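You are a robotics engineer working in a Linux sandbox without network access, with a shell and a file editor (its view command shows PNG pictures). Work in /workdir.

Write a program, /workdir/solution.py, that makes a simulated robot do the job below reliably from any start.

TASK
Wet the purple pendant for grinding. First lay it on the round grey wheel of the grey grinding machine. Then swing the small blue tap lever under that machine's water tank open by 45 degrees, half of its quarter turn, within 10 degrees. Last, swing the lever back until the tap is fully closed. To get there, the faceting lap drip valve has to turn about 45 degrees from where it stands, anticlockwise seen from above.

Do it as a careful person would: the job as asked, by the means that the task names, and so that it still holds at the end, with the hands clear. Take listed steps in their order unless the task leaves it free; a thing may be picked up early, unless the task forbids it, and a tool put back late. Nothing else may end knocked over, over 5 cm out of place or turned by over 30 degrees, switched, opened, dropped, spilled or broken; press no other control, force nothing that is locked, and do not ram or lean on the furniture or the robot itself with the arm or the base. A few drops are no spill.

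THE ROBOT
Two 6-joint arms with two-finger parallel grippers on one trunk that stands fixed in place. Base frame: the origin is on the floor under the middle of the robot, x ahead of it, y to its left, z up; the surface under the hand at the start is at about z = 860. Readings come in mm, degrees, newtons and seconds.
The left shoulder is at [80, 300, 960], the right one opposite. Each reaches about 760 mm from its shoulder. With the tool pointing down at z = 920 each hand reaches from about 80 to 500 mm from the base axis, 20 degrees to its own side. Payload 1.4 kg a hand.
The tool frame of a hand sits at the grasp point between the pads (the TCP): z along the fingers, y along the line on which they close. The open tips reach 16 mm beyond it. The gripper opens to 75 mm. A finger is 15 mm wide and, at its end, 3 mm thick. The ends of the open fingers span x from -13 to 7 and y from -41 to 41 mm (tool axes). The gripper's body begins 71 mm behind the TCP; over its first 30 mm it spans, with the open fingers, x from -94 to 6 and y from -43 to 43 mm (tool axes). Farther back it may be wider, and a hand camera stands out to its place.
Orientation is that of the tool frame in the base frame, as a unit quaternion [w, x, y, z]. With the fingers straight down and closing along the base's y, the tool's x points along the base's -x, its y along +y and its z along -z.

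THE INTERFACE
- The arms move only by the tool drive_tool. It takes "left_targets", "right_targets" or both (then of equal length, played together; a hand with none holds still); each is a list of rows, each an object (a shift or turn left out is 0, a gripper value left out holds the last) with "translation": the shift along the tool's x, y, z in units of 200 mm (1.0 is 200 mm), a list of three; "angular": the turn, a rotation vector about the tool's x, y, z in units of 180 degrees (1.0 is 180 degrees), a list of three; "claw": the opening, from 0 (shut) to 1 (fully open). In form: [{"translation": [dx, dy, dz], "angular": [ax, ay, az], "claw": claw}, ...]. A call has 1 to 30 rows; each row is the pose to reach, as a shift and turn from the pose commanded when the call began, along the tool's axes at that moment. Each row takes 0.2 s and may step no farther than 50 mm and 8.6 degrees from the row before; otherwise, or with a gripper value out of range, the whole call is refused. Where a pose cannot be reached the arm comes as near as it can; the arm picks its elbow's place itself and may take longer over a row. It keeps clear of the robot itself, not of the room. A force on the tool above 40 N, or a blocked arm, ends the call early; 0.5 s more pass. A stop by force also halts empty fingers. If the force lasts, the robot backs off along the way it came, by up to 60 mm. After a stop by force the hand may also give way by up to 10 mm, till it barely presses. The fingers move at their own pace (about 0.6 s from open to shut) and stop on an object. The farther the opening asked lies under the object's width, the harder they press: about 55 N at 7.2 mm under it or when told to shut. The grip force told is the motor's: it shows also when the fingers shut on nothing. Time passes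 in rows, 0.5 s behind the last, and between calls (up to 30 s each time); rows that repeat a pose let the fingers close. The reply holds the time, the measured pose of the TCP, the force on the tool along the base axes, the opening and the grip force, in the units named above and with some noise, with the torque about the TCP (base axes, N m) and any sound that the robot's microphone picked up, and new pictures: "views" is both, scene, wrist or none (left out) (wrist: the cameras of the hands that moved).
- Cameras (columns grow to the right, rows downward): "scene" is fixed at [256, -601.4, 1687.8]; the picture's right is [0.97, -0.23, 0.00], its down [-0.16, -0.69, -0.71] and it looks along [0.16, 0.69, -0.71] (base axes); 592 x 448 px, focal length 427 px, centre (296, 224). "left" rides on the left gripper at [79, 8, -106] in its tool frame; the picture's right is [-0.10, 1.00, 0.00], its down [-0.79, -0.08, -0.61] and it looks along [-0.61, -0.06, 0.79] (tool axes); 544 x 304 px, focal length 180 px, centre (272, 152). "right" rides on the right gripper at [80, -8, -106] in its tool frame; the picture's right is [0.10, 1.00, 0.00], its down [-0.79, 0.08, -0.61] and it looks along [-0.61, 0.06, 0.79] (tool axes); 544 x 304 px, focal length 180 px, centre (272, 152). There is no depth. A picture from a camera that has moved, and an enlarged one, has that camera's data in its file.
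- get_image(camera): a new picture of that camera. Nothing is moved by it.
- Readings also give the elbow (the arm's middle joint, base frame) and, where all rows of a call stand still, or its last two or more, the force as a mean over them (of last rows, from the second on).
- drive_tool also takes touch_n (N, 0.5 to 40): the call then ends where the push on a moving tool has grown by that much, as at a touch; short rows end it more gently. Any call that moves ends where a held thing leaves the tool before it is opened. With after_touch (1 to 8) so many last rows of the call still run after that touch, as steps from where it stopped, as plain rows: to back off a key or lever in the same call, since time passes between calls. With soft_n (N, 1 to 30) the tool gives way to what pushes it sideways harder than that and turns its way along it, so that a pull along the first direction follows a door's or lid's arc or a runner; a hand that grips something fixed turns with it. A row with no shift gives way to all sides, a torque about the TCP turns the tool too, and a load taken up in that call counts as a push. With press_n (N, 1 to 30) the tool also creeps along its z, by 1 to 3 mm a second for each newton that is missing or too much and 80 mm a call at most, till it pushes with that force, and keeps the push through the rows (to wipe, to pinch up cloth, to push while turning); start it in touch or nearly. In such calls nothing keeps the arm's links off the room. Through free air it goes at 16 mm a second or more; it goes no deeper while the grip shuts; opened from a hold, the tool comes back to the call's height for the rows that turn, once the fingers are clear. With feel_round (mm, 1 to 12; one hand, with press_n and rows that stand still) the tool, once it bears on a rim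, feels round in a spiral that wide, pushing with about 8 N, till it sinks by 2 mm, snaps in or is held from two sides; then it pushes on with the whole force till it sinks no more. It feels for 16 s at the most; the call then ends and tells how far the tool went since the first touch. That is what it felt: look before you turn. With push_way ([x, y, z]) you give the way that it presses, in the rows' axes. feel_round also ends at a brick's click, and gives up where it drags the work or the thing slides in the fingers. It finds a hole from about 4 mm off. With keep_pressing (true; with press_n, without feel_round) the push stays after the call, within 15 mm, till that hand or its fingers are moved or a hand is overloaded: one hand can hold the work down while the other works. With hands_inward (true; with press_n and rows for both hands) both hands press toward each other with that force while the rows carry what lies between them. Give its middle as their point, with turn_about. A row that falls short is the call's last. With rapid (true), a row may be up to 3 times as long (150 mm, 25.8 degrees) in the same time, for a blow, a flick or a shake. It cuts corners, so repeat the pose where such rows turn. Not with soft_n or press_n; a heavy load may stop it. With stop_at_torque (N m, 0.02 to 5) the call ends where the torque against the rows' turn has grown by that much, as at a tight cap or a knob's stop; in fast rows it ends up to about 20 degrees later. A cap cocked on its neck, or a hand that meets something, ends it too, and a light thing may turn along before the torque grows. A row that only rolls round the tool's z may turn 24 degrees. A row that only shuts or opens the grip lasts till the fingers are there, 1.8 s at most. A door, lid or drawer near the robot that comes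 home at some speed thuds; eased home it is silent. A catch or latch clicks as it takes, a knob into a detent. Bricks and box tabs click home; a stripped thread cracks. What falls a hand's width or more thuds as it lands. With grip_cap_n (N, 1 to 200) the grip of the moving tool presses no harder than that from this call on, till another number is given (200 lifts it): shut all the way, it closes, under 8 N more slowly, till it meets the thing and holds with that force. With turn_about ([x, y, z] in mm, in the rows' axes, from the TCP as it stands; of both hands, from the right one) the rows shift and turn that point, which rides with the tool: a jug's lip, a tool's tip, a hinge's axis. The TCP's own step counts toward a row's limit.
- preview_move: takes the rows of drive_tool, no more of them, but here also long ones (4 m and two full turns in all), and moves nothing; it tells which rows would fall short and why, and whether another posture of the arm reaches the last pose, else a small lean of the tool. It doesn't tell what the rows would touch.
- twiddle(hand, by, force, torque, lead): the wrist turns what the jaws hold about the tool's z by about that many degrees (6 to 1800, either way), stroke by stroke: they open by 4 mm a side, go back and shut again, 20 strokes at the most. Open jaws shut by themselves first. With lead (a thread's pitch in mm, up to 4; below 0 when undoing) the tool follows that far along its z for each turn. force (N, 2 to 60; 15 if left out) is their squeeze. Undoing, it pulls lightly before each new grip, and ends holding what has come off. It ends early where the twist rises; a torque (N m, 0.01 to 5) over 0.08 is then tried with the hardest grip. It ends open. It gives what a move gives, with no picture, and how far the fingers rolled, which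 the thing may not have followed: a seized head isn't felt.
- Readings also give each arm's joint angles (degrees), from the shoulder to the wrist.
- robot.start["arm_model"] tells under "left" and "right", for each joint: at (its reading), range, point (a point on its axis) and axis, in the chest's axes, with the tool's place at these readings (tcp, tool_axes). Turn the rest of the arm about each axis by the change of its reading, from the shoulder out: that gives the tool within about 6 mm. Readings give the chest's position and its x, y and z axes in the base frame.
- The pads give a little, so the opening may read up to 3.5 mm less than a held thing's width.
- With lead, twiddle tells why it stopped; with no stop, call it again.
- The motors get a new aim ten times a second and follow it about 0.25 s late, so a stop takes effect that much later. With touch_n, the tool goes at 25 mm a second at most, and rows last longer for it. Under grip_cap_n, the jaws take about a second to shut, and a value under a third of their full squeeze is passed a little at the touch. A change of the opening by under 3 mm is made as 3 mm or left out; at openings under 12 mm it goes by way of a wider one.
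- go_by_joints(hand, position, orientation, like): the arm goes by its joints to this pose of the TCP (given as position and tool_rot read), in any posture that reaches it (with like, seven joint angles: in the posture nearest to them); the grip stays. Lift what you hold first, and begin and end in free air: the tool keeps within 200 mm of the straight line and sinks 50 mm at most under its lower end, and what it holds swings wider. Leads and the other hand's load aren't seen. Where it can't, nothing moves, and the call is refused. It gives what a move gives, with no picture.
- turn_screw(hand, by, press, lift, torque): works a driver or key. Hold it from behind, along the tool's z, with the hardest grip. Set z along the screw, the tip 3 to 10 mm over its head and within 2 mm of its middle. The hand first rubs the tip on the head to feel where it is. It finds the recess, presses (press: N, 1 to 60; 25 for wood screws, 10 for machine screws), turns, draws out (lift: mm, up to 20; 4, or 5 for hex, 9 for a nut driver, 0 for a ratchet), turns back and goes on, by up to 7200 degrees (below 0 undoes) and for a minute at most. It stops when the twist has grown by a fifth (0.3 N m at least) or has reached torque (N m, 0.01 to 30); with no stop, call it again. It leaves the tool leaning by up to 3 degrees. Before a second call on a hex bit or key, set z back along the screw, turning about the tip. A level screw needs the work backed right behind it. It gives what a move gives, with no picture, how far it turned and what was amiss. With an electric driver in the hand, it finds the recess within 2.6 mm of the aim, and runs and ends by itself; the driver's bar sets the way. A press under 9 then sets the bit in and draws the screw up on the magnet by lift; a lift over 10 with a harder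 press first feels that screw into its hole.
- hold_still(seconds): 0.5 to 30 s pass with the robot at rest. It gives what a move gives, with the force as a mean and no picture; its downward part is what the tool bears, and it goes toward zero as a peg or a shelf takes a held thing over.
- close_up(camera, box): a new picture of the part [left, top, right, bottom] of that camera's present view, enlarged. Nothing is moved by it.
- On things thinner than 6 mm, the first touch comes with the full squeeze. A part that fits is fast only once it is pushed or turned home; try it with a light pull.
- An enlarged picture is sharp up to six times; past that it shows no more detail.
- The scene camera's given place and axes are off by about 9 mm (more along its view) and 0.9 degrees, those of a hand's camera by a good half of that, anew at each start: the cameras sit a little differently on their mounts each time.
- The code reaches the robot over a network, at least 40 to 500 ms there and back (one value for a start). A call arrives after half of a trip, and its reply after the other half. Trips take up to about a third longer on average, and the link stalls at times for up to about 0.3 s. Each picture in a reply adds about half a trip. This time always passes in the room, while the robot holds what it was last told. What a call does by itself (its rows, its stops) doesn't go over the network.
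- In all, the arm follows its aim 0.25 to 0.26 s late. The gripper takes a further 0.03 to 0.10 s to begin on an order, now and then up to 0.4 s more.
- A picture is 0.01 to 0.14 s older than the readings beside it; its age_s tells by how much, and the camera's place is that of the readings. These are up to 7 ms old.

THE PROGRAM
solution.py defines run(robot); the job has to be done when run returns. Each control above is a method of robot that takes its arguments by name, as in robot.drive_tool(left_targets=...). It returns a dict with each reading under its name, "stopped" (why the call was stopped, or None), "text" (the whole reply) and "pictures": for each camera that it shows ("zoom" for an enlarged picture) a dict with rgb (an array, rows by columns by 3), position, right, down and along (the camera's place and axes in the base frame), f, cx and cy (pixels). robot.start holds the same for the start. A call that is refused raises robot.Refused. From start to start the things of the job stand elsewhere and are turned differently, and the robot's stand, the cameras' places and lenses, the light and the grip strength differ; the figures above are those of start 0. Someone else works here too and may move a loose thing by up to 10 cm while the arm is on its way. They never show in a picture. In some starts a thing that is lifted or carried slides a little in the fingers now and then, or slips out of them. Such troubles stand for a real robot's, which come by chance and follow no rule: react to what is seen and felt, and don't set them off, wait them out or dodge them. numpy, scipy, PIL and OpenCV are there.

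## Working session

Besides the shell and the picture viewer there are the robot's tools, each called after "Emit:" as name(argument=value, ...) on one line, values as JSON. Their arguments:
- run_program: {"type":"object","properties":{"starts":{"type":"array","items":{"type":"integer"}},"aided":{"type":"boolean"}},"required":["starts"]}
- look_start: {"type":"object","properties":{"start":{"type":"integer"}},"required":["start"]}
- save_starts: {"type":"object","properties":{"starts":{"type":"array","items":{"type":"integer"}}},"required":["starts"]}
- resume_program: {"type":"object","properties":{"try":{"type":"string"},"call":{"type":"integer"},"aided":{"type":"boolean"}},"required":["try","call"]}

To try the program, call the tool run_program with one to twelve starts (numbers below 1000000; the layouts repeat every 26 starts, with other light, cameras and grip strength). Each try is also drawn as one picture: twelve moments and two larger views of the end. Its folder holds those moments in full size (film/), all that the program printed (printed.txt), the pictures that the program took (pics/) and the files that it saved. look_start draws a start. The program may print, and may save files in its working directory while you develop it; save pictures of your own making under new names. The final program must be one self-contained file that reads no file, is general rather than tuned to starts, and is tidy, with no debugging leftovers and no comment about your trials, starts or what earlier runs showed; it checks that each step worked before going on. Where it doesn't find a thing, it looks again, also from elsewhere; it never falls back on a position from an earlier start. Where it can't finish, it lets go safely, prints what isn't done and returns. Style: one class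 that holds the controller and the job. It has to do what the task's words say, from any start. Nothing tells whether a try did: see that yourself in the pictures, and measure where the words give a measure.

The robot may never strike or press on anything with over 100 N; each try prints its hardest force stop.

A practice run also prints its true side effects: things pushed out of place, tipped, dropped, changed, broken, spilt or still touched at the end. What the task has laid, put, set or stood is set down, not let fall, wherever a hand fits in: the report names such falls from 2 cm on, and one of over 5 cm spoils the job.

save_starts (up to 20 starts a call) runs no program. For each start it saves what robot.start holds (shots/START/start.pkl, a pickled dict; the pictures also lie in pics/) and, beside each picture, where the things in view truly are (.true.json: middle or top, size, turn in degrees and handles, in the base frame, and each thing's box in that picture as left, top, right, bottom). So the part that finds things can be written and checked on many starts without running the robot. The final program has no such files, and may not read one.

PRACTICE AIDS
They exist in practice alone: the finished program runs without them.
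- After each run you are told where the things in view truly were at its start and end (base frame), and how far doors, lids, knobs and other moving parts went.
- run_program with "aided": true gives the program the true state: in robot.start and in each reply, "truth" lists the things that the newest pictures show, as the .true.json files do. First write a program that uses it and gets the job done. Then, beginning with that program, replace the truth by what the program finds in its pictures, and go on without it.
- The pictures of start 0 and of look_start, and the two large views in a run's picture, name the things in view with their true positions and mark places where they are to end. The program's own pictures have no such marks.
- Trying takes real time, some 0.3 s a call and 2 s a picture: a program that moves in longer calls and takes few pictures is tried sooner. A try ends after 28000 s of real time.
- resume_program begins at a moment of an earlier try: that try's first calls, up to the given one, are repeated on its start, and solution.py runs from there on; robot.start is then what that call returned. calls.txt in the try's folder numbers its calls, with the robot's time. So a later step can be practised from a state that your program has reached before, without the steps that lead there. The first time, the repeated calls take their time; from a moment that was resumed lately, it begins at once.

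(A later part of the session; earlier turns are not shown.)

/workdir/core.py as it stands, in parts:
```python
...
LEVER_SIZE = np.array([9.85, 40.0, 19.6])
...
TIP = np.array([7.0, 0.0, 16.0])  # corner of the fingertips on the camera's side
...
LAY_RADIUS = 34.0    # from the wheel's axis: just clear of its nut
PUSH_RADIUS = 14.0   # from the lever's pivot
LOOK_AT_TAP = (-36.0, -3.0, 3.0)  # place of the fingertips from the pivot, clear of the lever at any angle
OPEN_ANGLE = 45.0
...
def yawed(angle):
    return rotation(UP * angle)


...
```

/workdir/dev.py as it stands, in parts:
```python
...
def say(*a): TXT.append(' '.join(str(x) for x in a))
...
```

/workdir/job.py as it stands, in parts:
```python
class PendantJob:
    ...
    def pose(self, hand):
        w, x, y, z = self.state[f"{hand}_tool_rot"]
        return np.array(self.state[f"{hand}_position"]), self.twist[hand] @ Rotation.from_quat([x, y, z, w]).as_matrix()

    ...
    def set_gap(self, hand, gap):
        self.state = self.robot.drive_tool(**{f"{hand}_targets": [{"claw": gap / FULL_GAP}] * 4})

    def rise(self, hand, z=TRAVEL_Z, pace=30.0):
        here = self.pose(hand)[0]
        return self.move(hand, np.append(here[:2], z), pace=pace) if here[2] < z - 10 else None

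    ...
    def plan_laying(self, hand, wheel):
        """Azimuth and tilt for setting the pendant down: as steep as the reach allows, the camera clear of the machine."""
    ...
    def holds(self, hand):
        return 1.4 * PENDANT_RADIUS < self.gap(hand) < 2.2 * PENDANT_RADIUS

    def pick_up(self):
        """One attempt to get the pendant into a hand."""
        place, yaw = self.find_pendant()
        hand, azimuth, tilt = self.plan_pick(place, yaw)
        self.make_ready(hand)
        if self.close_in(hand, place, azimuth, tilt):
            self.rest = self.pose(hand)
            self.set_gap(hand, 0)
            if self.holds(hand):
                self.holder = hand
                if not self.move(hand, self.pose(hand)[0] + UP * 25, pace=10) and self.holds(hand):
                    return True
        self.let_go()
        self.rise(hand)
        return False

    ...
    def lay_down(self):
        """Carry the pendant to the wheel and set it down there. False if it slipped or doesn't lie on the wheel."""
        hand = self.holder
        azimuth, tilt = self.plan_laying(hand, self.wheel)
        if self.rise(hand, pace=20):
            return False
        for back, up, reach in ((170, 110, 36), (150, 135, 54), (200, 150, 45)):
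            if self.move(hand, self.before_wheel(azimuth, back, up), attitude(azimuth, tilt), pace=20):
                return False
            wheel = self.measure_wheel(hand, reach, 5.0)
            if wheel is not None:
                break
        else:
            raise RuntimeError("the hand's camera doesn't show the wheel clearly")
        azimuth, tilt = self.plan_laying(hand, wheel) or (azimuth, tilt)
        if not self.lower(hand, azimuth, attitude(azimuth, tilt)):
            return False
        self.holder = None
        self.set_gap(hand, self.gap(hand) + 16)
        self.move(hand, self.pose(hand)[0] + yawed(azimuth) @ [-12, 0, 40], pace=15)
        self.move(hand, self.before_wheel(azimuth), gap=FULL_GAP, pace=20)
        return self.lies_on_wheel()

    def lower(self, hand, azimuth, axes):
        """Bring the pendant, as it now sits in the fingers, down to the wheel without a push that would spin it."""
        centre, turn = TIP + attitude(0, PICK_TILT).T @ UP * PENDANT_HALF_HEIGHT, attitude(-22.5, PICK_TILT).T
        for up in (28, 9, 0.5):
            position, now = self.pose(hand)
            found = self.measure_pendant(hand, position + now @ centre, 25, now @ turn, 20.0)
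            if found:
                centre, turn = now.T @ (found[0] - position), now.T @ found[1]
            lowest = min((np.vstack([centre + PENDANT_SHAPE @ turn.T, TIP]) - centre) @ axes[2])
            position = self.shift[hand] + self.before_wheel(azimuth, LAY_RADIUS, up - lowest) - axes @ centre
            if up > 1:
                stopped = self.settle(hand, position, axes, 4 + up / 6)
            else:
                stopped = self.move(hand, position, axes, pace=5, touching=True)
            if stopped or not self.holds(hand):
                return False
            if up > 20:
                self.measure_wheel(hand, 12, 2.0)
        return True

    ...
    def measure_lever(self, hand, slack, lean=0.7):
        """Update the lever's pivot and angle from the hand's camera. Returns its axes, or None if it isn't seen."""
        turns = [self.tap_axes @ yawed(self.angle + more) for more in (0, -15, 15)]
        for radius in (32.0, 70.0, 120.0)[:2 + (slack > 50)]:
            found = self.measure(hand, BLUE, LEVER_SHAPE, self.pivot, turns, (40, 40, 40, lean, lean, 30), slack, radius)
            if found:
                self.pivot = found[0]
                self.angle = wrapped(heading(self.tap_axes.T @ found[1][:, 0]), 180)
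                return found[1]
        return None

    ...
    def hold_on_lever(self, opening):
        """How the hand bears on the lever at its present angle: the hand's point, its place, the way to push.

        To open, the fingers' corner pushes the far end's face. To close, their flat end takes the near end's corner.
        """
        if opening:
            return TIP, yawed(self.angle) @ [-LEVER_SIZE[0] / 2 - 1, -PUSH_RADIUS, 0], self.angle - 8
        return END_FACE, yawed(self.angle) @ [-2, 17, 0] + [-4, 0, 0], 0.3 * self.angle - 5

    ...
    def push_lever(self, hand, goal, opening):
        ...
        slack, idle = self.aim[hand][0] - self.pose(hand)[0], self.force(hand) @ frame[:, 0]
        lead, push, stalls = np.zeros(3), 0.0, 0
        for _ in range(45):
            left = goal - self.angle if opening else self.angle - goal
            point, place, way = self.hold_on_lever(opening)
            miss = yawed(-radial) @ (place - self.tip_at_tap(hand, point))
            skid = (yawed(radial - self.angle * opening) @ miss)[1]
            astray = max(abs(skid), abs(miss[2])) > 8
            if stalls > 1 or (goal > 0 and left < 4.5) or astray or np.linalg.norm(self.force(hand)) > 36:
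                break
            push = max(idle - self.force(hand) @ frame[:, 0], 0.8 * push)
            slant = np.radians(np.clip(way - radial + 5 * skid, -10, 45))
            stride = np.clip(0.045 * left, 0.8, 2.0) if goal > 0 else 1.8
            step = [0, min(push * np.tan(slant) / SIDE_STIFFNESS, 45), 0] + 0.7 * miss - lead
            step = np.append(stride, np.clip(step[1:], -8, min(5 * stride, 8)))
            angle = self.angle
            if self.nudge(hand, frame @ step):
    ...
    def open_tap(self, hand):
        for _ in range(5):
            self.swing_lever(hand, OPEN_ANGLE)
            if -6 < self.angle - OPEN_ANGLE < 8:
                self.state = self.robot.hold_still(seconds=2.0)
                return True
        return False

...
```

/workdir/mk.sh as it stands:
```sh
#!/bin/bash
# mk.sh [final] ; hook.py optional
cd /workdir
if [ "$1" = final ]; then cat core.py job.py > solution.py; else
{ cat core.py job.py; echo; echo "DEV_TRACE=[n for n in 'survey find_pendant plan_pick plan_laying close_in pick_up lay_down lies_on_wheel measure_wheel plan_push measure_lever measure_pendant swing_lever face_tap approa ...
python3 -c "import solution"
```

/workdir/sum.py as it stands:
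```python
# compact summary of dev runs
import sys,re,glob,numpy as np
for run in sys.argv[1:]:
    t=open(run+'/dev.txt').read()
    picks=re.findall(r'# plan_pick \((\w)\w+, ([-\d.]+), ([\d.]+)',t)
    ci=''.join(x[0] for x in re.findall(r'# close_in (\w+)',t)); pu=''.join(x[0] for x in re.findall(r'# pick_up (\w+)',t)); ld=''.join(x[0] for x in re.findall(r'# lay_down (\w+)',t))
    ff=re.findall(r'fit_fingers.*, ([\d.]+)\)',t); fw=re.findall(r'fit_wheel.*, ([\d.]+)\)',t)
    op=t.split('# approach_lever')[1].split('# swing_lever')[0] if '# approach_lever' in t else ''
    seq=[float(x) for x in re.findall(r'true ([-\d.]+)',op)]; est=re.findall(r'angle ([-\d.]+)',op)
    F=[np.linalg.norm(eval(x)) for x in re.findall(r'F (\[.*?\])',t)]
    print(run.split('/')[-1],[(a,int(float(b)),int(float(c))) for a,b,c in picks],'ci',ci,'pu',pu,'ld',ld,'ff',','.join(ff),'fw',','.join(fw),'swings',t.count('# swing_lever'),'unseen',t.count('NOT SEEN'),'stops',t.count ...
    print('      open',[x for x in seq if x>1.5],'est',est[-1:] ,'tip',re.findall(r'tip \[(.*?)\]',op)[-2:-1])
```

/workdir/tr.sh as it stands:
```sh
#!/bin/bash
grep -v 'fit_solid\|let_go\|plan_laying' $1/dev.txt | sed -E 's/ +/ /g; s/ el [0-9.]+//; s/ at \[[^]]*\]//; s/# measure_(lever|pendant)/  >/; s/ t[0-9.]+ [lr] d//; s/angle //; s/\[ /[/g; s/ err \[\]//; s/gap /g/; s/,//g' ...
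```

```bash
cd /workdir && python3 sum.py runs/016_*; ./tr.sh runs/016_start120 | cut -c1-200
```

```text
016_start110 [('l', -30, 45), ('l', -44, 45)] ci FT pu FT ld T ff 0.81 fw 1.00,1.00,0.88 swings 2 unseen 0 stops 0 Fmax 18
      open [8.9, 15.5, 25.7, 31.8, 36.3, 40.1, 43.6, 44.0] est ['43.7'] tip ['  5.5 -14.6   0.4']
016_start112 [('l', -34, 45)] ci T pu T ld T ff 0.89 fw 0.98,1.00,0.90 swings 3 unseen 0 stops 0 Fmax 18
      open [5.4, 11.2, 20.4, 31.4, 35.0, 38.3, 43.3, 43.7] est ['43.3'] tip ['  7.9 -17.3  -0.1']
016_start114 [('l', -53, 45)] ci T pu T ld T ff 0.85 fw 0.97,1.00,0.87 swings 2 unseen 0 stops 0 Fmax 22
      open [6.4, 15.4, 25.3, 36.0, 39.2, 42.7, 42.9] est ['43.6'] tip ['  8.1 -17.6  -0.9']
016_start117 [('l', 31, 45)] ci T pu T ld T ff 0.81 fw 1.00,1.00,0.88 swings 2 unseen 0 stops 0 Fmax 22
      open [6.7, 19.7, 28.4, 34.4, 43.7, 43.8] est ['43.2'] tip ['  6.7 -16.   -0.1']
016_start118 [('l', 8, 45)] ci T pu T ld T ff 0.88 fw 0.99,1.00,0.86 swings 2 unseen 0 stops 0 Fmax 19
      open [1.6, 6.6, 12.6, 20.3, 23.2, 30.2, 32.5, 39.7, 43.9, 43.9] est ['44.1'] tip ['  7.5 -16.5  -1. ']
016_start119 [('l', -15, 45)] ci T pu T ld T ff 0.80,0.81 fw 1.00,1.00,0.89 swings 2 unseen 0 stops 0 Fmax 19
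      open [6.9, 12.3, 24.1, 31.0, 35.2, 40.8, 43.0, 43.1] est ['42.6'] tip ['  5.2 -14.5   0.4']
016_start120 [('l', -12, 45)] ci T pu T ld T ff 0.70,0.80,0.88 fw 1.00,1.00,0.82 swings 4 unseen 0 stops 0 Fmax 25
      open [2.7, 9.5, 18.3, 25.8, 31.6, 36.0, 40.0, 54.2, 54.4] est ['54.0'] tip ['  9.8 -14.5  -1.5']
016_start121 [('l', -15, 45)] ci T pu T ld T ff 0.81 fw 1.00,1.00,0.87 swings 2 unseen 0 stops 0 Fmax 20
      open [1.8, 8.8, 16.3, 23.1, 31.5, 35.5, 46.1, 46.2] est ['45.8'] tip ['  6.6 -14.9   0.8']
016_start123 [('l', -45, 45), ('l', -46, 45)] ci FT pu FT ld T ff 0.69,0.72,0.79,0.77,0.81 fw 0.68,1.00,0.90 swings 2 unseen 0 stops 0 Fmax 21
      open [2.4, 7.2, 15.9, 22.4, 32.8, 38.7, 41.5, 45.4, 45.5] est ['45.0'] tip ['  9.1 -17.8   1.1']
016_start124 [('l', -53, 45)] ci T pu T ld T ff 0.94 fw 0.88,1.00,0.88 swings 2 unseen 0 stops 0 Fmax 22
      open [1.9, 12.3, 21.0, 25.3, 30.2, 32.1, 36.4, 41.6, 41.7] est ['41.2'] tip ['  5.6 -15.5  -0.4']
016_start125 [('l', -4, 45)] ci T pu T ld T ff 0.77,0.76,0.84 fw 0.99,1.00,0.89 swings 2 unseen 1 stops 0 Fmax 21
      open [6.1, 13.0, 22.6, 27.6, 30.6, 36.3, 39.7, 46.3, 46.5] est ['46.0'] tip ['  6.8 -14.8  -0.4']
016_start129 [('l', -3, 45)] ci T pu T ld T ff 0.82 fw 1.00,1.00,0.88 swings 2 unseen 0 stops 0 Fmax 24
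      open [15.0, 27.0, 33.9, 37.8, 43.7, 44.0] est ['43.3'] tip ['  7.4 -16.9  -0.1']

 c1 [-0.1 0. 93.5] err [-1.1 -3.2 0. ] F [-1.5 0.1 -3.0] g74.9 
 c2 [-0.9 1. 61.8] err [-1.7 -0.3 1.1] F [1.0 0.6 3.0] g74.9 
 c3 [-0.1 -0. 94.8] err [-1.5 -0.4 2.6] F [-2.3 -0.2 -1.4] g74.9 
 c4 [-0.6 -0.5 60.6] err [0.8 -0.7 1. ] F [3.5 0.2 1.9] g74.9 
 c5 [-102.6 -164.1 -2. ] err [-1.7 0.7 -0.1] F [1.2 -1.0 2.0] g74.9 
 spot_machine pic 0 ([674.1 -3.7 954. ] 0.00)
 fit_wheel pic 1 ([669.3 -4.8 956.4] R[0.2 -0.5 -0. ] 1.00)
# survey [669.3 -4.8 954. ] yaw -0.2 lift -2.4 sticks []  > ([373.7 107.2 867. ] R[-0.1 -0.2 10.1]) 
# find_pendant ([373.7 107.2 867. ] 10.11) 
# plan_pick (left -12.39 45.00) 
 fit_fingers pic 5 ([394.3 293.5 1046.3] R[-179.9 45.6 179.1] 0.70)
 c12 [0.5 -0.6 -3.2] err [0.2 -0.1 -2.6] F [-3.4 0.5 -2.9] g74.9 
 fit_fingers pic 6 ([395.9 293.4 1043.7] R[179.6 30.2 179. ] 0.80)
 c14 [-1.9 -0. 3.6] err [-0.8 0.4 1.3] F [3.8 -0.9 3.2] g74.9 
 fit_fingers pic 7 ([392.2 293.5 1046.6] R[179.3 60.4 178.2] 0.88)
 c16 [-109. -172.8 -22.4] err [-0.3 -0.7 0.6] F [-0.3 3.7 -4.3] g63.8   > centre-tip [70. 13.4 -135. ]
 c20 [45.7 4.6 -90.8] err [1.4 0. -0.7] F [-0.7 -1.2 1.9] g63.8   > centre-tip [23.7 -2.6 -48. ]
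 c22 [19.4 -5.2 -33.5] err [0.9 0.7 -1.1] F [-0.7 -0.5 1.6] g63.8   > centre-tip [3.3 -2.8 -13.5]
 c24 [3.5 -2.7 -13.8] err [-0.3 0.5 -1.5] F [-0.7 0.0 2.1] g63.8   > centre-tip [-0.4 -2.4 1.3]
 c26 [-1. -2.3 -7.4] err [1. 1.8 1.4] F [-1.1 0.5 5.6] g63.8 
 c27 [-0. -0. -3.] F [-2.1 1.0 7.7] g63.8   > centre-tip [-1. -1.7 6.6]
# close_in True 
 c29 [0. 0. 0.] F [-0.4 1.3 2.6] g36.1 
 c30 [4.9 -1.5 36.5] err [-1. 1.5 -1.8] F [0.7 1.2 -2.4] g36.1 
# pick_up True 
 c31 [-2.1 2.3 117.7] err [0.1 -0.6 -1.4] F [-0.1 0.9 -3.1] g36.1 
 c32 [150.5 -77.6 40. ] err [-0.4 -2.1 2.6] F [-4.9 3.3 -2.5] g36.1 
 fit_wheel pic 15 ([659.5 17.5 955.3] R[-0.3 0.4 0. ] 1.00)
# measure_wheel [660.3 18.1 956.2]   > centre-tip [-1.9 -0.2 6.6]
 c35 [116. -13.7 -65.2] err [-1.3 -1.8 5.5] F [-7.5 3.9 -3.0] g36.1 
 fit_wheel pic 17 ([660.3 11.5 957.3] R[0.1 -0.4 -0. ] 0.82)
# measure_wheel [660. 11.4 957.1]   > centre-tip [-1.6 -0.2 6.6]
 c38 [-1.2 -8.3 -13.5] err [-1.4 2.2 -7. ] F [4.8 -1.9 1.0] g36.1 
 c39 [-0.5 -0.5 -7.6] err [-0.7 1. 0.2] F [-0.4 1.2 0.7] g36.1   > centre-tip [-1.5 -0.2 6.6]
 c41 [0.8 -0.7 3.1] err [0.9 -0.1 3.3] F [3.5 -2.8 1.2] g36.1 
# lower True 
 c42 [0. 0. 0.] F [7.1 -3.1 1.9] g52.1 
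 c43 [-11.4 2.5 43.1] err [1.3 -0. -0.8] F [-0.2 2.4 -3.1] g52.1 
 c44 [-106.6 16.1 45.8] err [1.1 -1.9 2.4] F [5.6 -2.6 1.8] g74.9   > ([640.7 11.7 963.3] R[-0.2 0.1 -5.1]) 
# find_pendant ([640.7 11.7 963.3] -5.07) 
# lies_on_wheel True 
# lay_down True 
# plan_push (left R[110. 0. 77.8]) 
 c47 [8.9 74. 12.6] err [-2.1 -2.1 1.7] F [1.7 -2.5 -0.2] g0.0 
 c48 [93. -28.6 -19. ] err [-1.8 0.1 -0.9] F [-4.2 2.8 -1.0] g0.0   > 2.5 true 0.0 tip [-104.4 -6.6 16.3]
 c50 [48.3 2. -11.3] err [-1.6 -0.1 1.2] F [-5.3 2.9 -1.3] g0.0   > -0.4 true 0.0 tip [-57. -1.2 6. ]
 c52 [19.7 -0.4 -3.4] err [-0.3 2.2 -0.2] F [-6.8 2.9 -2.3] g0.0   > 0.2 true 0.0 tip [-36.3 -0.2 2.6]
 c54 [-1.1 -4.4 -0. ] err [-1. 0.5 -0.4] F [-5.3 3.3 0.2] g0.0   > 0.1 true 0.0 tip [-36.3 -1.3 2.5]
# face_tap 
 c56 [0. -10.6 -2.2] err [2.2 3.1 0.4] F [-5.2 2.5 -1.1] g0.0 
 c57 [16.8 1.8 -0.4] err [-0.1 -2.1 0.6] F [-6.5 2.5 -1.7] g0.0   > 0.3 true 0.0 tip [-19.6 -16.7 0. ]
 c59 [10.1 2.2 0.2] err [0.1 -0.6 0.7] F [-6.8 3.3 -1.9] g0.0   > 0.2 true 0.0 tip [-9.3 -14.5 0.4]
# approach_lever True 
 c61 [2.2 0.4 -0.3] F [-7.0 2.6 -1.5] g0.0   > 0.2 true 0.0 tip [-7.9 -15. -0.1]
 c63 [2. -0.4 -0.3] F [-13.3 6.0 -3.1] g0.0   > 0.6 true 0.2 tip [-5.1 -14.6 -1. ]
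 c65 [4.3 7. -0.4] F [-8.3 0.8 -0.5] g0.0   > 0.5 true 0.2 tip [-5.1 -14.6 -1. ]
 c67 [2.1 0.1 0.4] F [-11.6 2.9 -1.2] g0.0   > 0.5 true 0.3 tip [-5.1 -14.6 -1. ]
 c69 [1.5 -1.9 0. ] F [-13.7 2.7 -1.2] g0.0   > 0.8 true 0.3 tip [-5. -14.6 -1.1]
 c71 [2.7 2.1 0. ] F [-14.8 2.9 -0.8] g0.0   > 0.7 true 0.4 tip [-5. -14.6 -1.1]
 c73 [2.4 1. -0. ] F [-16.1 3.5 -0.6] g0.0   > 3.0 true 2.7 tip [-4.4 -14.8 -1.1]
 c75 [3. 3.2 -0.1] F [-18.3 3.2 0.2] g0.0   > 9.8 true 9.5 tip [-2.8 -15.2 -1.1]
 c77 [3.9 7.1 -0.2] F [-13.1 0.8 1.6] g0.0   > 18.5 true 18.3 tip [-0.5 -15.6 -1.2]
 c79 [2.9 5.3 0.3] F [-14.0 0.0 1.5] g0.0   > 26.1 true 25.8 tip [1.3 -15.5 -1.1]
 c81 [2.1 3.8 0.1] F [-13.1 -0.9 1.7] g0.0   > 31.9 true 31.6 tip [3. -15.5 -1.3]
 c83 [1.3 1.4 0.1] F [-16.8 1.2 0.3] g0.0   > 36.3 true 36.0 tip [3.9 -15.1 -1.2]
 c85 [2. 3.6 -0.1] F [-16.7 0.3 -0.6] g0.0   > 40.2 true 40.0 tip [4.8 -14.7 -1.1]
 c87 [2. 3.6 -0.2] F [-12.2 -0.1 0.7] g0.0   > 53.9 true 54.2 tip [9.8 -14.5 -1.5]
 c89 [-12.3 -31.6 -0.7] F [-3.5 1.3 1.2] g0.0 
 c90 [-19.9 -7.1 13.5] err [1.3 1.6 -4.9] F [6.4 -1.6 0.4] g0.0 
 c91 [-31.8 0.2 3. ] err [1.1 -0.8 -3. ] F [7.3 -3.1 0.3] g0.0 
 c92 [1.5 16.4 2. ] err [0.4 0.7 -1.8] F [7.8 -4.6 0.8] g0.0   > 54.0 true 54.4 tip [-34.5 -0.3 0.3]
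# swing_lever False 
 c94 [-0.6 14.6 -1.2] err [0. 0.5 -1.8] F [6.2 -3.1 0.3] g0.0 
 c95 [5.9 -1.5 -15.1] err [-0.2 -0.2 0.1] F [-5.8 3.2 -1.6] g0.0   > 54.1 true 54.4 tip [-32.2 13.8 1.8]
 c97 [11. 0.6 -1.9] err [-0.7 -0.1 -2.2] F [-7.4 3.3 -2.7] g0.0   > 54.4 true 54.4 tip [-22.2 14.9 -2.4]
# approach_lever True 
 c99 [0.9 0.2 1.7] F [-4.2 0.9 -0.2] g0.0   > 54.2 true 54.4 tip [-20.3 14.5 -0.8]
 c101 [0.8 -0. 0.5] F [-6.3 2.7 -1.0] g0.0   > 54.2 true 54.4 tip [-19. 15.4 0.5]
 c103 [0.9 0.1 0.4] F [-5.6 2.5 -0.2] g0.0   > 54.2 true 54.4 tip [-18.9 15.5 0.6]
 c105 [0.8 -0.2 0.1] F [-7.2 1.6 -1.0] g0.0   > 54.1 true 54.4 tip [-18.2 15.1 1.1]
 c107 [0.8 -0.1 -0. ] F [-5.3 2.8 -1.9] g0.0   > 53.9 true 54.2 tip [-17.3 14.8 1.9]
 c109 [0.8 -0.3 0.3] F [-6.1 2.1 0.3] g0.0   > 53.9 true 54.2 tip [-17.2 14.8 1.8]
 c111 [0.8 -0.2 0. ] F [-8.5 2.8 -1.1] g0.0   > 53.9 true 54.2 tip [-17.1 14.6 1.7]
 c113 [1.6 2.3 0.2] F [-9.9 3.3 -0.2] g0.0   > 54.0 true 54.2 tip [-17.3 14.8 1.9]
 c115 [1.9 3.5 -0.3] F [-9.9 1.5 -1.1] g0.0   > 53.9 true 54.2 tip [-17.2 14.8 1.9]
 c117 [0.5 -1.2 0.2] F [-11.0 2.2 -1.5] g0.0   > 53.9 true 54.2 tip [-17.1 14.6 1.8]
 c119 [1.9 3.2 0.2] F [-12.7 1.4 -0.4] g0.0   > 53.9 true 54.2 tip [-17.2 14.7 1.8]
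 c121 [1.9 3.4 -0.1] F [-14.1 2.4 -0.5] g0.0   > 53.8 true 54.2 tip [-16.9 14.5 1.7]
 c123 [2. 3.6 -0. ] F [-13.7 1.6 1.4] g0.0   > 53.9 true 54.1 tip [-17. 14.5 1.8]
 c125 [0.8 -0.1 -0.1] F [-16.7 2.9 -0.5] g0.0   > 53.9 true 54.1 tip [-16.8 14.4 1.7]
 c127 [2. 3.6 -0. ] F [-15.5 -0.1 1.0] g0.0   > 53.8 true 54.0 tip [-16.8 14.4 1.7]
 c129 [1.3 1.5 0. ] F [-17.1 2.1 0.4] g0.0   > 53.9 true 54.0 tip [-16.9 14.5 1.8]
 c131 [2. 3.6 0. ] F [-18.0 2.3 -0.2] g0.0   > 53.9 true 53.9 tip [-16.8 14.4 1.7]
 c133 [2. 3.6 0. ] F [-20.3 1.8 1.3] g0.0   > 53.8 true 53.9 tip [-16.5 14.1 1.6]
 c135 [2. 3.6 0. ] F [-22.4 2.2 1.3] g0.0   > 53.7 true 53.8 tip [-16.4 14. 1.6]
 c137 [2. 3.6 -0. ] F [-19.7 1.0 2.1] g0.0   > 53.7 true 53.8 tip [-16.4 14.1 1.6]
 c139 [0.8 -0. 0.1] F [-22.4 1.1 1.6] g0.0   > 53.6 true 53.7 tip [-16.1 13.8 1.4]
 c141 [2. 3.6 0.1] F [-24.5 1.3 0.5] g0.0   > 53.9 true 53.6 tip [-16.6 14.4 1.7]
 c143 [2. 3.6 -0.1] F [-17.5 0.6 0.4] g0.0   > 3.4 true -0.0 tip [-3.3 25.9 1.6]
 c145 [-11.3 -25.4 1.4] F [-1.4 1.4 1.3] g0.0 
 c146 [-17.8 1.2 23.6] err [0.4 0.5 0.9] F [7.4 -2.5 1.8] g0.0 
 c147 [-22.5 -0.4 -9.2] err [-0.4 -1.8 1.5] F [6.4 -1.7 0.5] g0.0 
 c148 [4.4 -33.7 -15.2] err [-2. 1.7 0.5] F [-6.0 2.8 -1.5] g0.0   > -0.0 true 0.0 tip [-35.6 4.5 3.1]
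# swing_lever False 
 c150 [-1.3 -17.6 -3. ] err [-0.1 0.3 -0.3] F [-4.4 2.4 -0.5] g0.0 
 c151 [18. 3.6 0.3] err [1.4 0.1 0.2] F [-6.8 3.4 -1.1] g0.0   > 0.4 true 0.0 tip [-19.2 -16.8 -0.1]
 c153 [10.5 3.2 0.1] err [0. 0.4 -0.1] F [-11.7 5.3 -3.0] g0.0   > 0.1 true 0.0 tip [-9. -13.4 0.3]
# approach_lever True 
 c155 [2. -0.3 -0.2] F [-6.9 2.9 -0.8] g0.0   > 0.5 true 0.0 tip [-6.1 -14.3 0.7]
 c157 [1.8 -0.8 0.9] F [-8.0 3.4 -1.9] g0.0   > 0.4 true 0.0 tip [-5.1 -14.7 1.1]
 c159 [1.9 -0.5 0. ] F [-9.2 3.9 -1.3] g0.0   > 0.3 true 0.0 tip [-5.1 -14.7 1.1]
 c161 [1.9 -0.6 0.1] F [-11.0 4.9 -0.9] g0.0   > 0.4 true 0.1 tip [-5.1 -14.7 1.1]
 c163 [1.9 -0.6 0. ] F [-12.8 5.2 -1.4] g0.0   > 0.4 true 0.1 tip [-5.1 -14.7 1.1]
 c165 [2.3 0.7 0.1] F [-19.4 6.1 -0.7] g0.0   > 0.4 true 0.2 tip [-5.1 -14.7 1.1]
 c167 [4.3 7. -0.2] F [-16.4 3.4 0.1] g0.0   > 2.3 true 2.0 tip [-4.6 -14.9 1.1]
 c169 [2.1 0.4 0.1] F [-16.7 2.9 0.8] g0.0   > 7.4 true 7.1 tip [-3.4 -15.2 1.1]
 c171 [1.8 -0.1 0. ] F [-17.5 3.5 -0.3] g0.0   > 14.5 true 14.3 tip [-1.5 -15.6 1. ]
 c173 [2.9 4.5 -0.3] F [-16.7 3.2 0.2] g0.0   > 23.9 true 24.1 tip [0.7 -15.4 1.2]
 c175 [1.7 2.2 0.3] F [-16.2 2.2 -0.2] g0.0   > 30.8 true 30.7 tip [3. -16.1 0.9]
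 c177 [1.4 1.6 0.2] F [-13.9 1.9 0.9] g0.0   > 32.2 true 32.1 tip [3.8 -16.6 0.8]
 c179 [-0.1 -3. 0.1] F [-11.9 1.6 0.0] g0.0   > 38.5 true 38.4 tip [6.6 -17.7 1.1]
 c181 [0.1 -2.4 0.1] F [-10.8 2.0 -0.2] g0.0   > 41.9 true 42.0 tip [8.4 -18.1 1. ]
 c183 [-6.3 -11.7 0.6] F [-0.5 -0.1 2.4] g0.0 
 c184 [-19.7 -2.7 16.1] err [-0.4 0.4 0.2] F [8.2 -4.0 0.8] g0.0 
 c185 [-30.9 -0.7 0.4] err [-0.3 0.5 0.3] F [7.0 -3.1 1.4] g0.0 
 c186 [1.2 18.5 0. ] err [1.2 -0.6 0. ] F [6.4 -3.0 0.6] g0.0   > 41.9 true 42.0 tip [-34. -4.6 2. ]
# swing_lever False 
 c189 [-0.6 21. -1.9] err [0.7 -0.1 -0.7] F [6.4 -3.8 0.8] g0.0 
 c190 [8.4 -1.3 -14.6] err [-0. -1.6 1.6] F [-6.5 2.4 -1.1] g0.0   > 41.6 true 42.0 tip [-30.6 16.1 3.2]
 c192 [11.7 0.6 -2.6] err [0.9 -0.1 -2.4] F [-6.6 1.7 -0.8] g0.0   > 41.7 true 42.0 tip [-17.9 17. -2.9]
# approach_lever True 
 c194 [1.9 0. 2. ] F [-7.6 2.5 -1.7] g0.0   > 41.7 true 42.0 tip [-15.9 17.7 0.6]
 c196 [2.7 2.5 1. ] F [-11.4 3.6 -1.4] g0.0   > 41.7 true 42.0 tip [-15.1 17.8 0.9]
 c198 [4.1 7.1 -0.2] F [-11.3 1.1 -0.8] g0.0   > 41.7 true 42.0 tip [-15.2 18. 1. ]
 c200 [1.5 -1.1 0. ] F [-11.8 2.4 -1.0] g0.0   > 41.7 true 42.0 tip [-15.3 18. 1. ]
 c202 [2.3 1.2 0.1] F [-18.2 4.5 -0.6] g0.0   > 41.6 true 42.0 tip [-15.1 17.9 0.9]
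 c204 [4.1 7.1 -0. ] F [-16.8 1.6 0.4] g0.0   > 41.4 true 41.9 tip [-15.3 18.2 1.1]
 c206 [2.2 0.9 -0.2] F [-18.0 1.4 0.8] g0.0   > 41.4 true 41.8 tip [-15.4 18.4 1.2]
 c208 [2. 0.5 0. ] F [-19.4 2.1 0.2] g0.0   > 41.4 true 41.7 tip [-15.3 18.3 1.1]
 c210 [2.9 3.1 0. ] F [-16.0 2.0 1.4] g0.0   > 25.9 true 26.1 tip [-11.6 22.3 1. ]
 c212 [-0.7 -8.2 0.2] F [-14.6 3.0 -0.5] g0.0   > 14.1 true 14.2 tip [-7.7 24.2 0.8]
 c214 [-0.1 -6.4 0.2] F [-12.4 3.7 -0.2] g0.0   > 4.2 true 4.0 tip [-4.5 25.7 0.8]
 c216 [0.7 -3.9 0.1] F [-14.4 4.8 -0.1] g0.0   > 0.0 true -0.0 tip [-3.4 26.5 1. ]
 c218 [0.5 -4.3 -0.1] F [-16.2 5.1 0.1] g0.0   > -0.3 true -0.0 tip [-3.4 26.5 1. ]
 c220 [1.3 -1.9 -0.1] F [-18.3 5.3 0.4] g0.0   > -0.3 true -0.0 tip [-3.3 26.4 1. ]
 c222 [-4.7 9.3 0.6] F [-0.8 -1.1 3.8] g0.0 
 c223 [-21.8 -0.6 14. ] err [0.4 1.3 -0.3] F [6.1 -2.5 0.7] g0.0 
 c224 [-20.2 0.3 0.6] err [0.1 1.7 1.4] F [7.7 -2.1 -0.7] g0.0 
 c225 [4. -32.4 -14.5] err [-1.4 -0. 2.2] F [-5.1 4.1 -1.1] g0.0   > -0.0 true 0.0 tip [-34.8 -1.2 4.7]
# swing_lever True 
 c227 [-154.6 23.3 33.6] err [-1.9 -0.7 2.3] F [4.6 -1.9 1.6] g0.0 
 c228 [-172.8 197.7 -43.7] err [-1.4 -1.3 1.1] F [2.0 -0.6 0.7] g0.0   > ([640.6 11.6 963.5] R[-0.2 0.1 -5.1]) 
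# find_pendant ([640.6 11.6 963.5] -5.13) 
# lies_on_wheel True 
```

```bash
cd /workdir && head -30 hook1.py hook2.py; grep -l "lay_down False\|lower False" runs/*/dev.txt; echo; for f in runs/01[0-6]_*/dev.txt; do awk -v f=$f '/# pick_up True/{c=1} /# lower/{c=0} c&&/centre-tip/{sub(/.*centre-tip/,""); s=s $0} END{print f, s}' $f | tr -s ' ' | cut -c1-150; done
```

```text
==> hook1.py <==
def DEV_HOOK(job):
    def go():
        h='left'
        job.rise(h, BENCH_Z+115)
        job.move(h, np.array([305,300,1040.]), attitude(0,45))
        ax=attitude(-15,70,90); P=np.array([700,215,1220.])
        job.move(h, np.array([500,250,1200.]), ax, 0.0)
        P=np.array([690,215,1130.])
        job.move(h, P-[60,0,0], ax)
        P=P-[60,0,0]
        for d in ([0,2,0],[0,-2,0],[0,0,2],[0,0,-2],[-2,0,0],[2,0,0]):
            for i in range(7): job.move(h, job.pose(h)[0]+d)
    job.run=go

==> hook2.py <==
def DEV_HOOK(job):
    def go():
        job.survey()
        h='left'
        def show(tag):
            ch=job.chains[h]; q=job.joints(h,*job.pose(h)); qc=inverse(ch,*job.aim[h],q)[0]
            say(tag,'t%.1f'%job.state['time_s'],'q',np.round(q,1).tolist(),'lag',np.round(qc-q,2).tolist(),'xyz',job.pose(h)[0]-job.aim[h][0],job.force(h))
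        A=attitude(-25,50)
        job.move(h,np.array([480,100,1080.]),A)
        P=np.array([480,100,1080.])
        for d,pace in (([130,-50,-30],15),([-10,4,0],15),([10,-4,0],15),([0,0,-20],15),([0,0,6],15),([0,0,-6],15),([-130,50,50],15),([130,-50,-30],30),([0,0,-20],15),([-130,50,50],15),([130,-50,-30],8),([0,0,-20],4),([0,0,-5],4),([0,0,5],4),([5,-2,0],4),([5,-2,0],4),([-5,2,0],4),([-5,2,0],4)):
            P=P+d
            job.drive(h,[(P,A)],pace=pace); show('@ %s %d'%(d,pace))
            for s in (0.5,1.5):
                job.state=job.robot.hold_still(seconds=s); show('@    hold')
    job.run=go
runs/015_start107/dev.txt
runs/015_start109/dev.txt

runs/010_start20/dev.txt [-1.6 -0.1 6.2] [-1.7 -0.1 6.3] [-1.7 -0.1 6.3] [121.1 6.9 -58. ]
runs/010_start6/dev.txt [-2.6 0.1 6. ] [-2.5 0. 6. ] [-2.5 -0. 6.1] [128.2 4.6 -40.7]
runs/011_start6/dev.txt [-2.6 0.1 6. ] [-2.7 0. 6.1] [-2.8 0. 6.2] [133.3 8.3 -46.9]
runs/012_start1/dev.txt 
runs/012_start10/dev.txt [-1.3 -0.1 6.1] [-1.4 -0. 6.2] [-1.7 -0. 6.3] [119.3 10.2 -51.5]
runs/012_start12/dev.txt [-2. 0.1 6.3] [-1.9 0.1 6.3] [-1.5 0.1 6.2] [127.3 27.7 -42.7]
runs/012_start15/dev.txt [-2.7 -0. 6.3] [-2.7 0. 6.3] [-2.6 0. 6.4] [128.8 -2.8 -52.8]
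runs/012_start18/dev.txt [-1.8 -0. 6.2] [-2.2 -0. 6.3] [-2.4 -0. 6.3] [127.2 -2.9 -50.2]
runs/012_start23/dev.txt [-0.8 -0. 6.3] [-1.2 0.1 6.4] [-0.7 0. 6.3] [127.6 4.2 -58.4]
runs/013_start10/dev.txt 
runs/014_start1/dev.txt [-1.6 0. 6.1] [-1.9 0. 6.1] [-1. -0. 6.1]
runs/014_start19/dev.txt [-1.1 -0. 6.1] [-1.5 0. 6.2] [-1.5 0. 6.3]
runs/014_start22/dev.txt [-2.5 0.3 6.1] [-2.4 0.2 6.1] [-2. 0.1 6.1]
runs/014_start38/dev.txt [-3.4 0. 6.4] [-3.4 -0.1 6.4] [-3.3 -0. 6.3]
runs/014_start44/dev.txt [-1.7 0. 6.3] [-1.9 0.1 6.4] [-1.6 0. 6.3]
runs/014_start8/dev.txt [-3.6 0.1 6.3] [-3.5 0.1 6.3] [-3.5 0.1 6.3]
runs/015_start100/dev.txt [-1.9 0.1 6.2] [-2.1 0. 6.2] [-1.8 -0. 6.3]
runs/015_start101/dev.txt [-2.6 -0.2 6.2] [-2.7 -0.1 6.2] [-2.7 -0.1 6.3]
runs/015_start102/dev.txt [-4. -0. 6.6] [-3.7 -0.1 6.5] [-3.8 -0.1 6.5]
runs/015_start103/dev.txt [-1.2 0. 6.4] [-1.2 0. 6.4] [-0.9 0. 6.4]
runs/015_start104/dev.txt [-1.9 0.1 5.1] [-2.6 0. 5.3] [-2.5 0. 5.3]
runs/015_start106/dev.txt [-1.7 -0.1 6.4] [-2.1 -0. 6.4] [-2.1 -0.1 6.4]
runs/015_start107/dev.txt [-2.5 0.1 6.6] [-2.5 0. 6.7] [-2.5 0. 6.7] [-6.1 0.1 6.6] [-6.5 0. 6.7] [-6.4 0.1 6.7]
runs/015_start108/dev.txt [-3.3 0.2 6.5] [-3.2 0.2 6.5] [-3.3 0.2 6.6]
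runs/015_start109/dev.txt [-3.2 0.1 6.4] [-3.1 -0. 6.4] [-3.2 0. 6.6] [-3.9 0. 6. ] [-3.6 -0. 6. ] [-3.7 0. 6. ]
runs/015_start111/dev.txt [-4.1 0.1 5.4] [-4.2 -0.1 5.4] [-4.1 -0. 5.5]
runs/015_start113/dev.txt [-2.8 -0.2 5. ] [-2.5 -0.2 4.9] [-1.7 -0.2 4.9]
runs/015_start115/dev.txt [-4.5 0.1 5.2] [-4. 0.1 5.2] [-4.1 0.1 5.2]
runs/016_start110/dev.txt [-3.8 0. 6.2] [-3.3 -0.1 6.1] [-2.9 -0.1 6.2]
runs/016_start112/dev.txt [-2.1 0. 6.5] [-2. 0. 6.5] [-1.8 0. 6.4]
runs/016_start114/dev.txt [-3.9 0.1 6. ] [-4.2 0.1 6.1] [-4.6 0.1 6.3]
runs/016_start117/dev.txt [-1.6 0. 6.3] [-1.7 0. 5.4] [-1.5 0. 5.4]
runs/016_start118/dev.txt [-3. 0.1 6. ] [-2.9 0.2 6. ] [-2.5 0.1 5.9]
runs/016_start119/dev.txt [-0.8 0.2 6.5] [-0.8 0.2 6.5] [-0.6 0.1 6.5]
runs/016_start120/dev.txt [-1.9 -0.2 6.6] [-1.6 -0.2 6.6] [-1.5 -0.2 6.6]
runs/016_start121/dev.txt [-1.8 0.2 6.1] [-1.6 0.2 6.1] [-1.7 0.2 6.1]
runs/016_start123/dev.txt [-3.5 -0.1 6.4] [-3.4 -0. 6.3] [-3.2 -0. 6.3]
runs/016_start124/dev.txt [-2.7 0.1 6.4] [-2.6 0.1 6.4] [-2.5 0.1 6.4]
runs/016_start125/dev.txt [-2.2 0. 6.6] [-2.1 0. 6.6] [-2.3 0.1 6.7]
runs/016_start129/dev.txt [-3. 0.1 6.2] [-3. 0.1 6.3] [-2.8 0.1 6.3]
```

```bash
cd /workdir && python3 - <<'E'
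s=open('job.py').read()
def rep(a,b):
    global s
    assert s.count(a)==1,(a,s.count(a))
    s=s.replace(a,b)
rep('''            return TIP, yawed(self.angle) @ [-LEVER_SIZE[0] / 2 - 1, -PUSH_RADIUS, 0], self.angle - 8
''','''            radius = np.interp(self.angle, *PUSH_RADII)
            return TIP, yawed(self.angle) @ [-LEVER_SIZE[0] / 2 - 1, -radius, 0], self.angle - 8
''')
rep("(goal > 0 and left < 4.5)","(goal > 0 and left < 5.5)")
rep("if -6 < self.angle - OPEN_ANGLE < 8:","if -7 < self.angle - OPEN_ANGLE < 8.5:")
rep("for up in (28, 9, 0.5):","for up in (28, 14, 0.5):")
rep('''        azimuth, tilt = self.plan_laying(hand, self.wheel)
        if self.rise(hand, pace=20):
            return False
''','''        plan = self.plan_laying(hand, self.wheel)
        if not plan or self.rise(hand, pace=20):
            return False
        azimuth, tilt = plan
''')
rep("azimuth, tilt = self.plan_laying(hand, wheel) or (azimuth, tilt)","azimuth, tilt = self.plan_laying(hand, wheel) or plan")
rep('''            return
        if self.holds(hand):
            position, axes = self.rest
''','''            return
        self.state = self.robot.hold_still(seconds=0.5)
        if self.holds(hand):
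            position, axes = self.rest
''')
rep("for radius in (32.0, 70.0, 120.0)[:2 + (slack > 50)]:","for radius in (32.0, 50.0 + slack):")
open('job.py','w').write(s)
s=open('core.py').read()
rep("PUSH_RADIUS = 14.0   # from the lever's pivot\n","# At these angles the lever is pushed this far from its pivot. Near its end it can't be carried much too far.\nPUSH_RADII = ((25.0, 45.0), (14.0, 17.0))\n")
open('core.py','w').write(s)
E
cat > hook3.py <<'E'
def DEV_HOOK(job):
    mode = int(abs(job.robot.start['right_position'][0] * 10) + abs(job.robot.start['left_position'][1] * 10)) % 5
    done = []
    move = job.move
    def drop(hand):
        done.append(1); say('# DROP mode', mode, job.pose(hand)[0]); print('DROP', mode, job.pose(hand)[0])
        job.set_gap(hand, 50); job.set_gap(hand, 0)
        return 'slipped'
    count = [0]
    def mv(hand, position, *a, **k):
        if job.holder and not done:
            count[0] += 1
            when, share = [(2, 0.5), (3, 0.4), (3, 1.0), (4, 0.45), (4, 0.8)][mode]
            if count[0] == when:
                here = job.pose(hand)[0]
                move(hand, here + share * (position - here), *a, **k)
                return drop(hand)
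        return move(hand, position, *a, **k)
    job.move = mv
E
./mk.sh hook3.py
```

```text
(no output)
```

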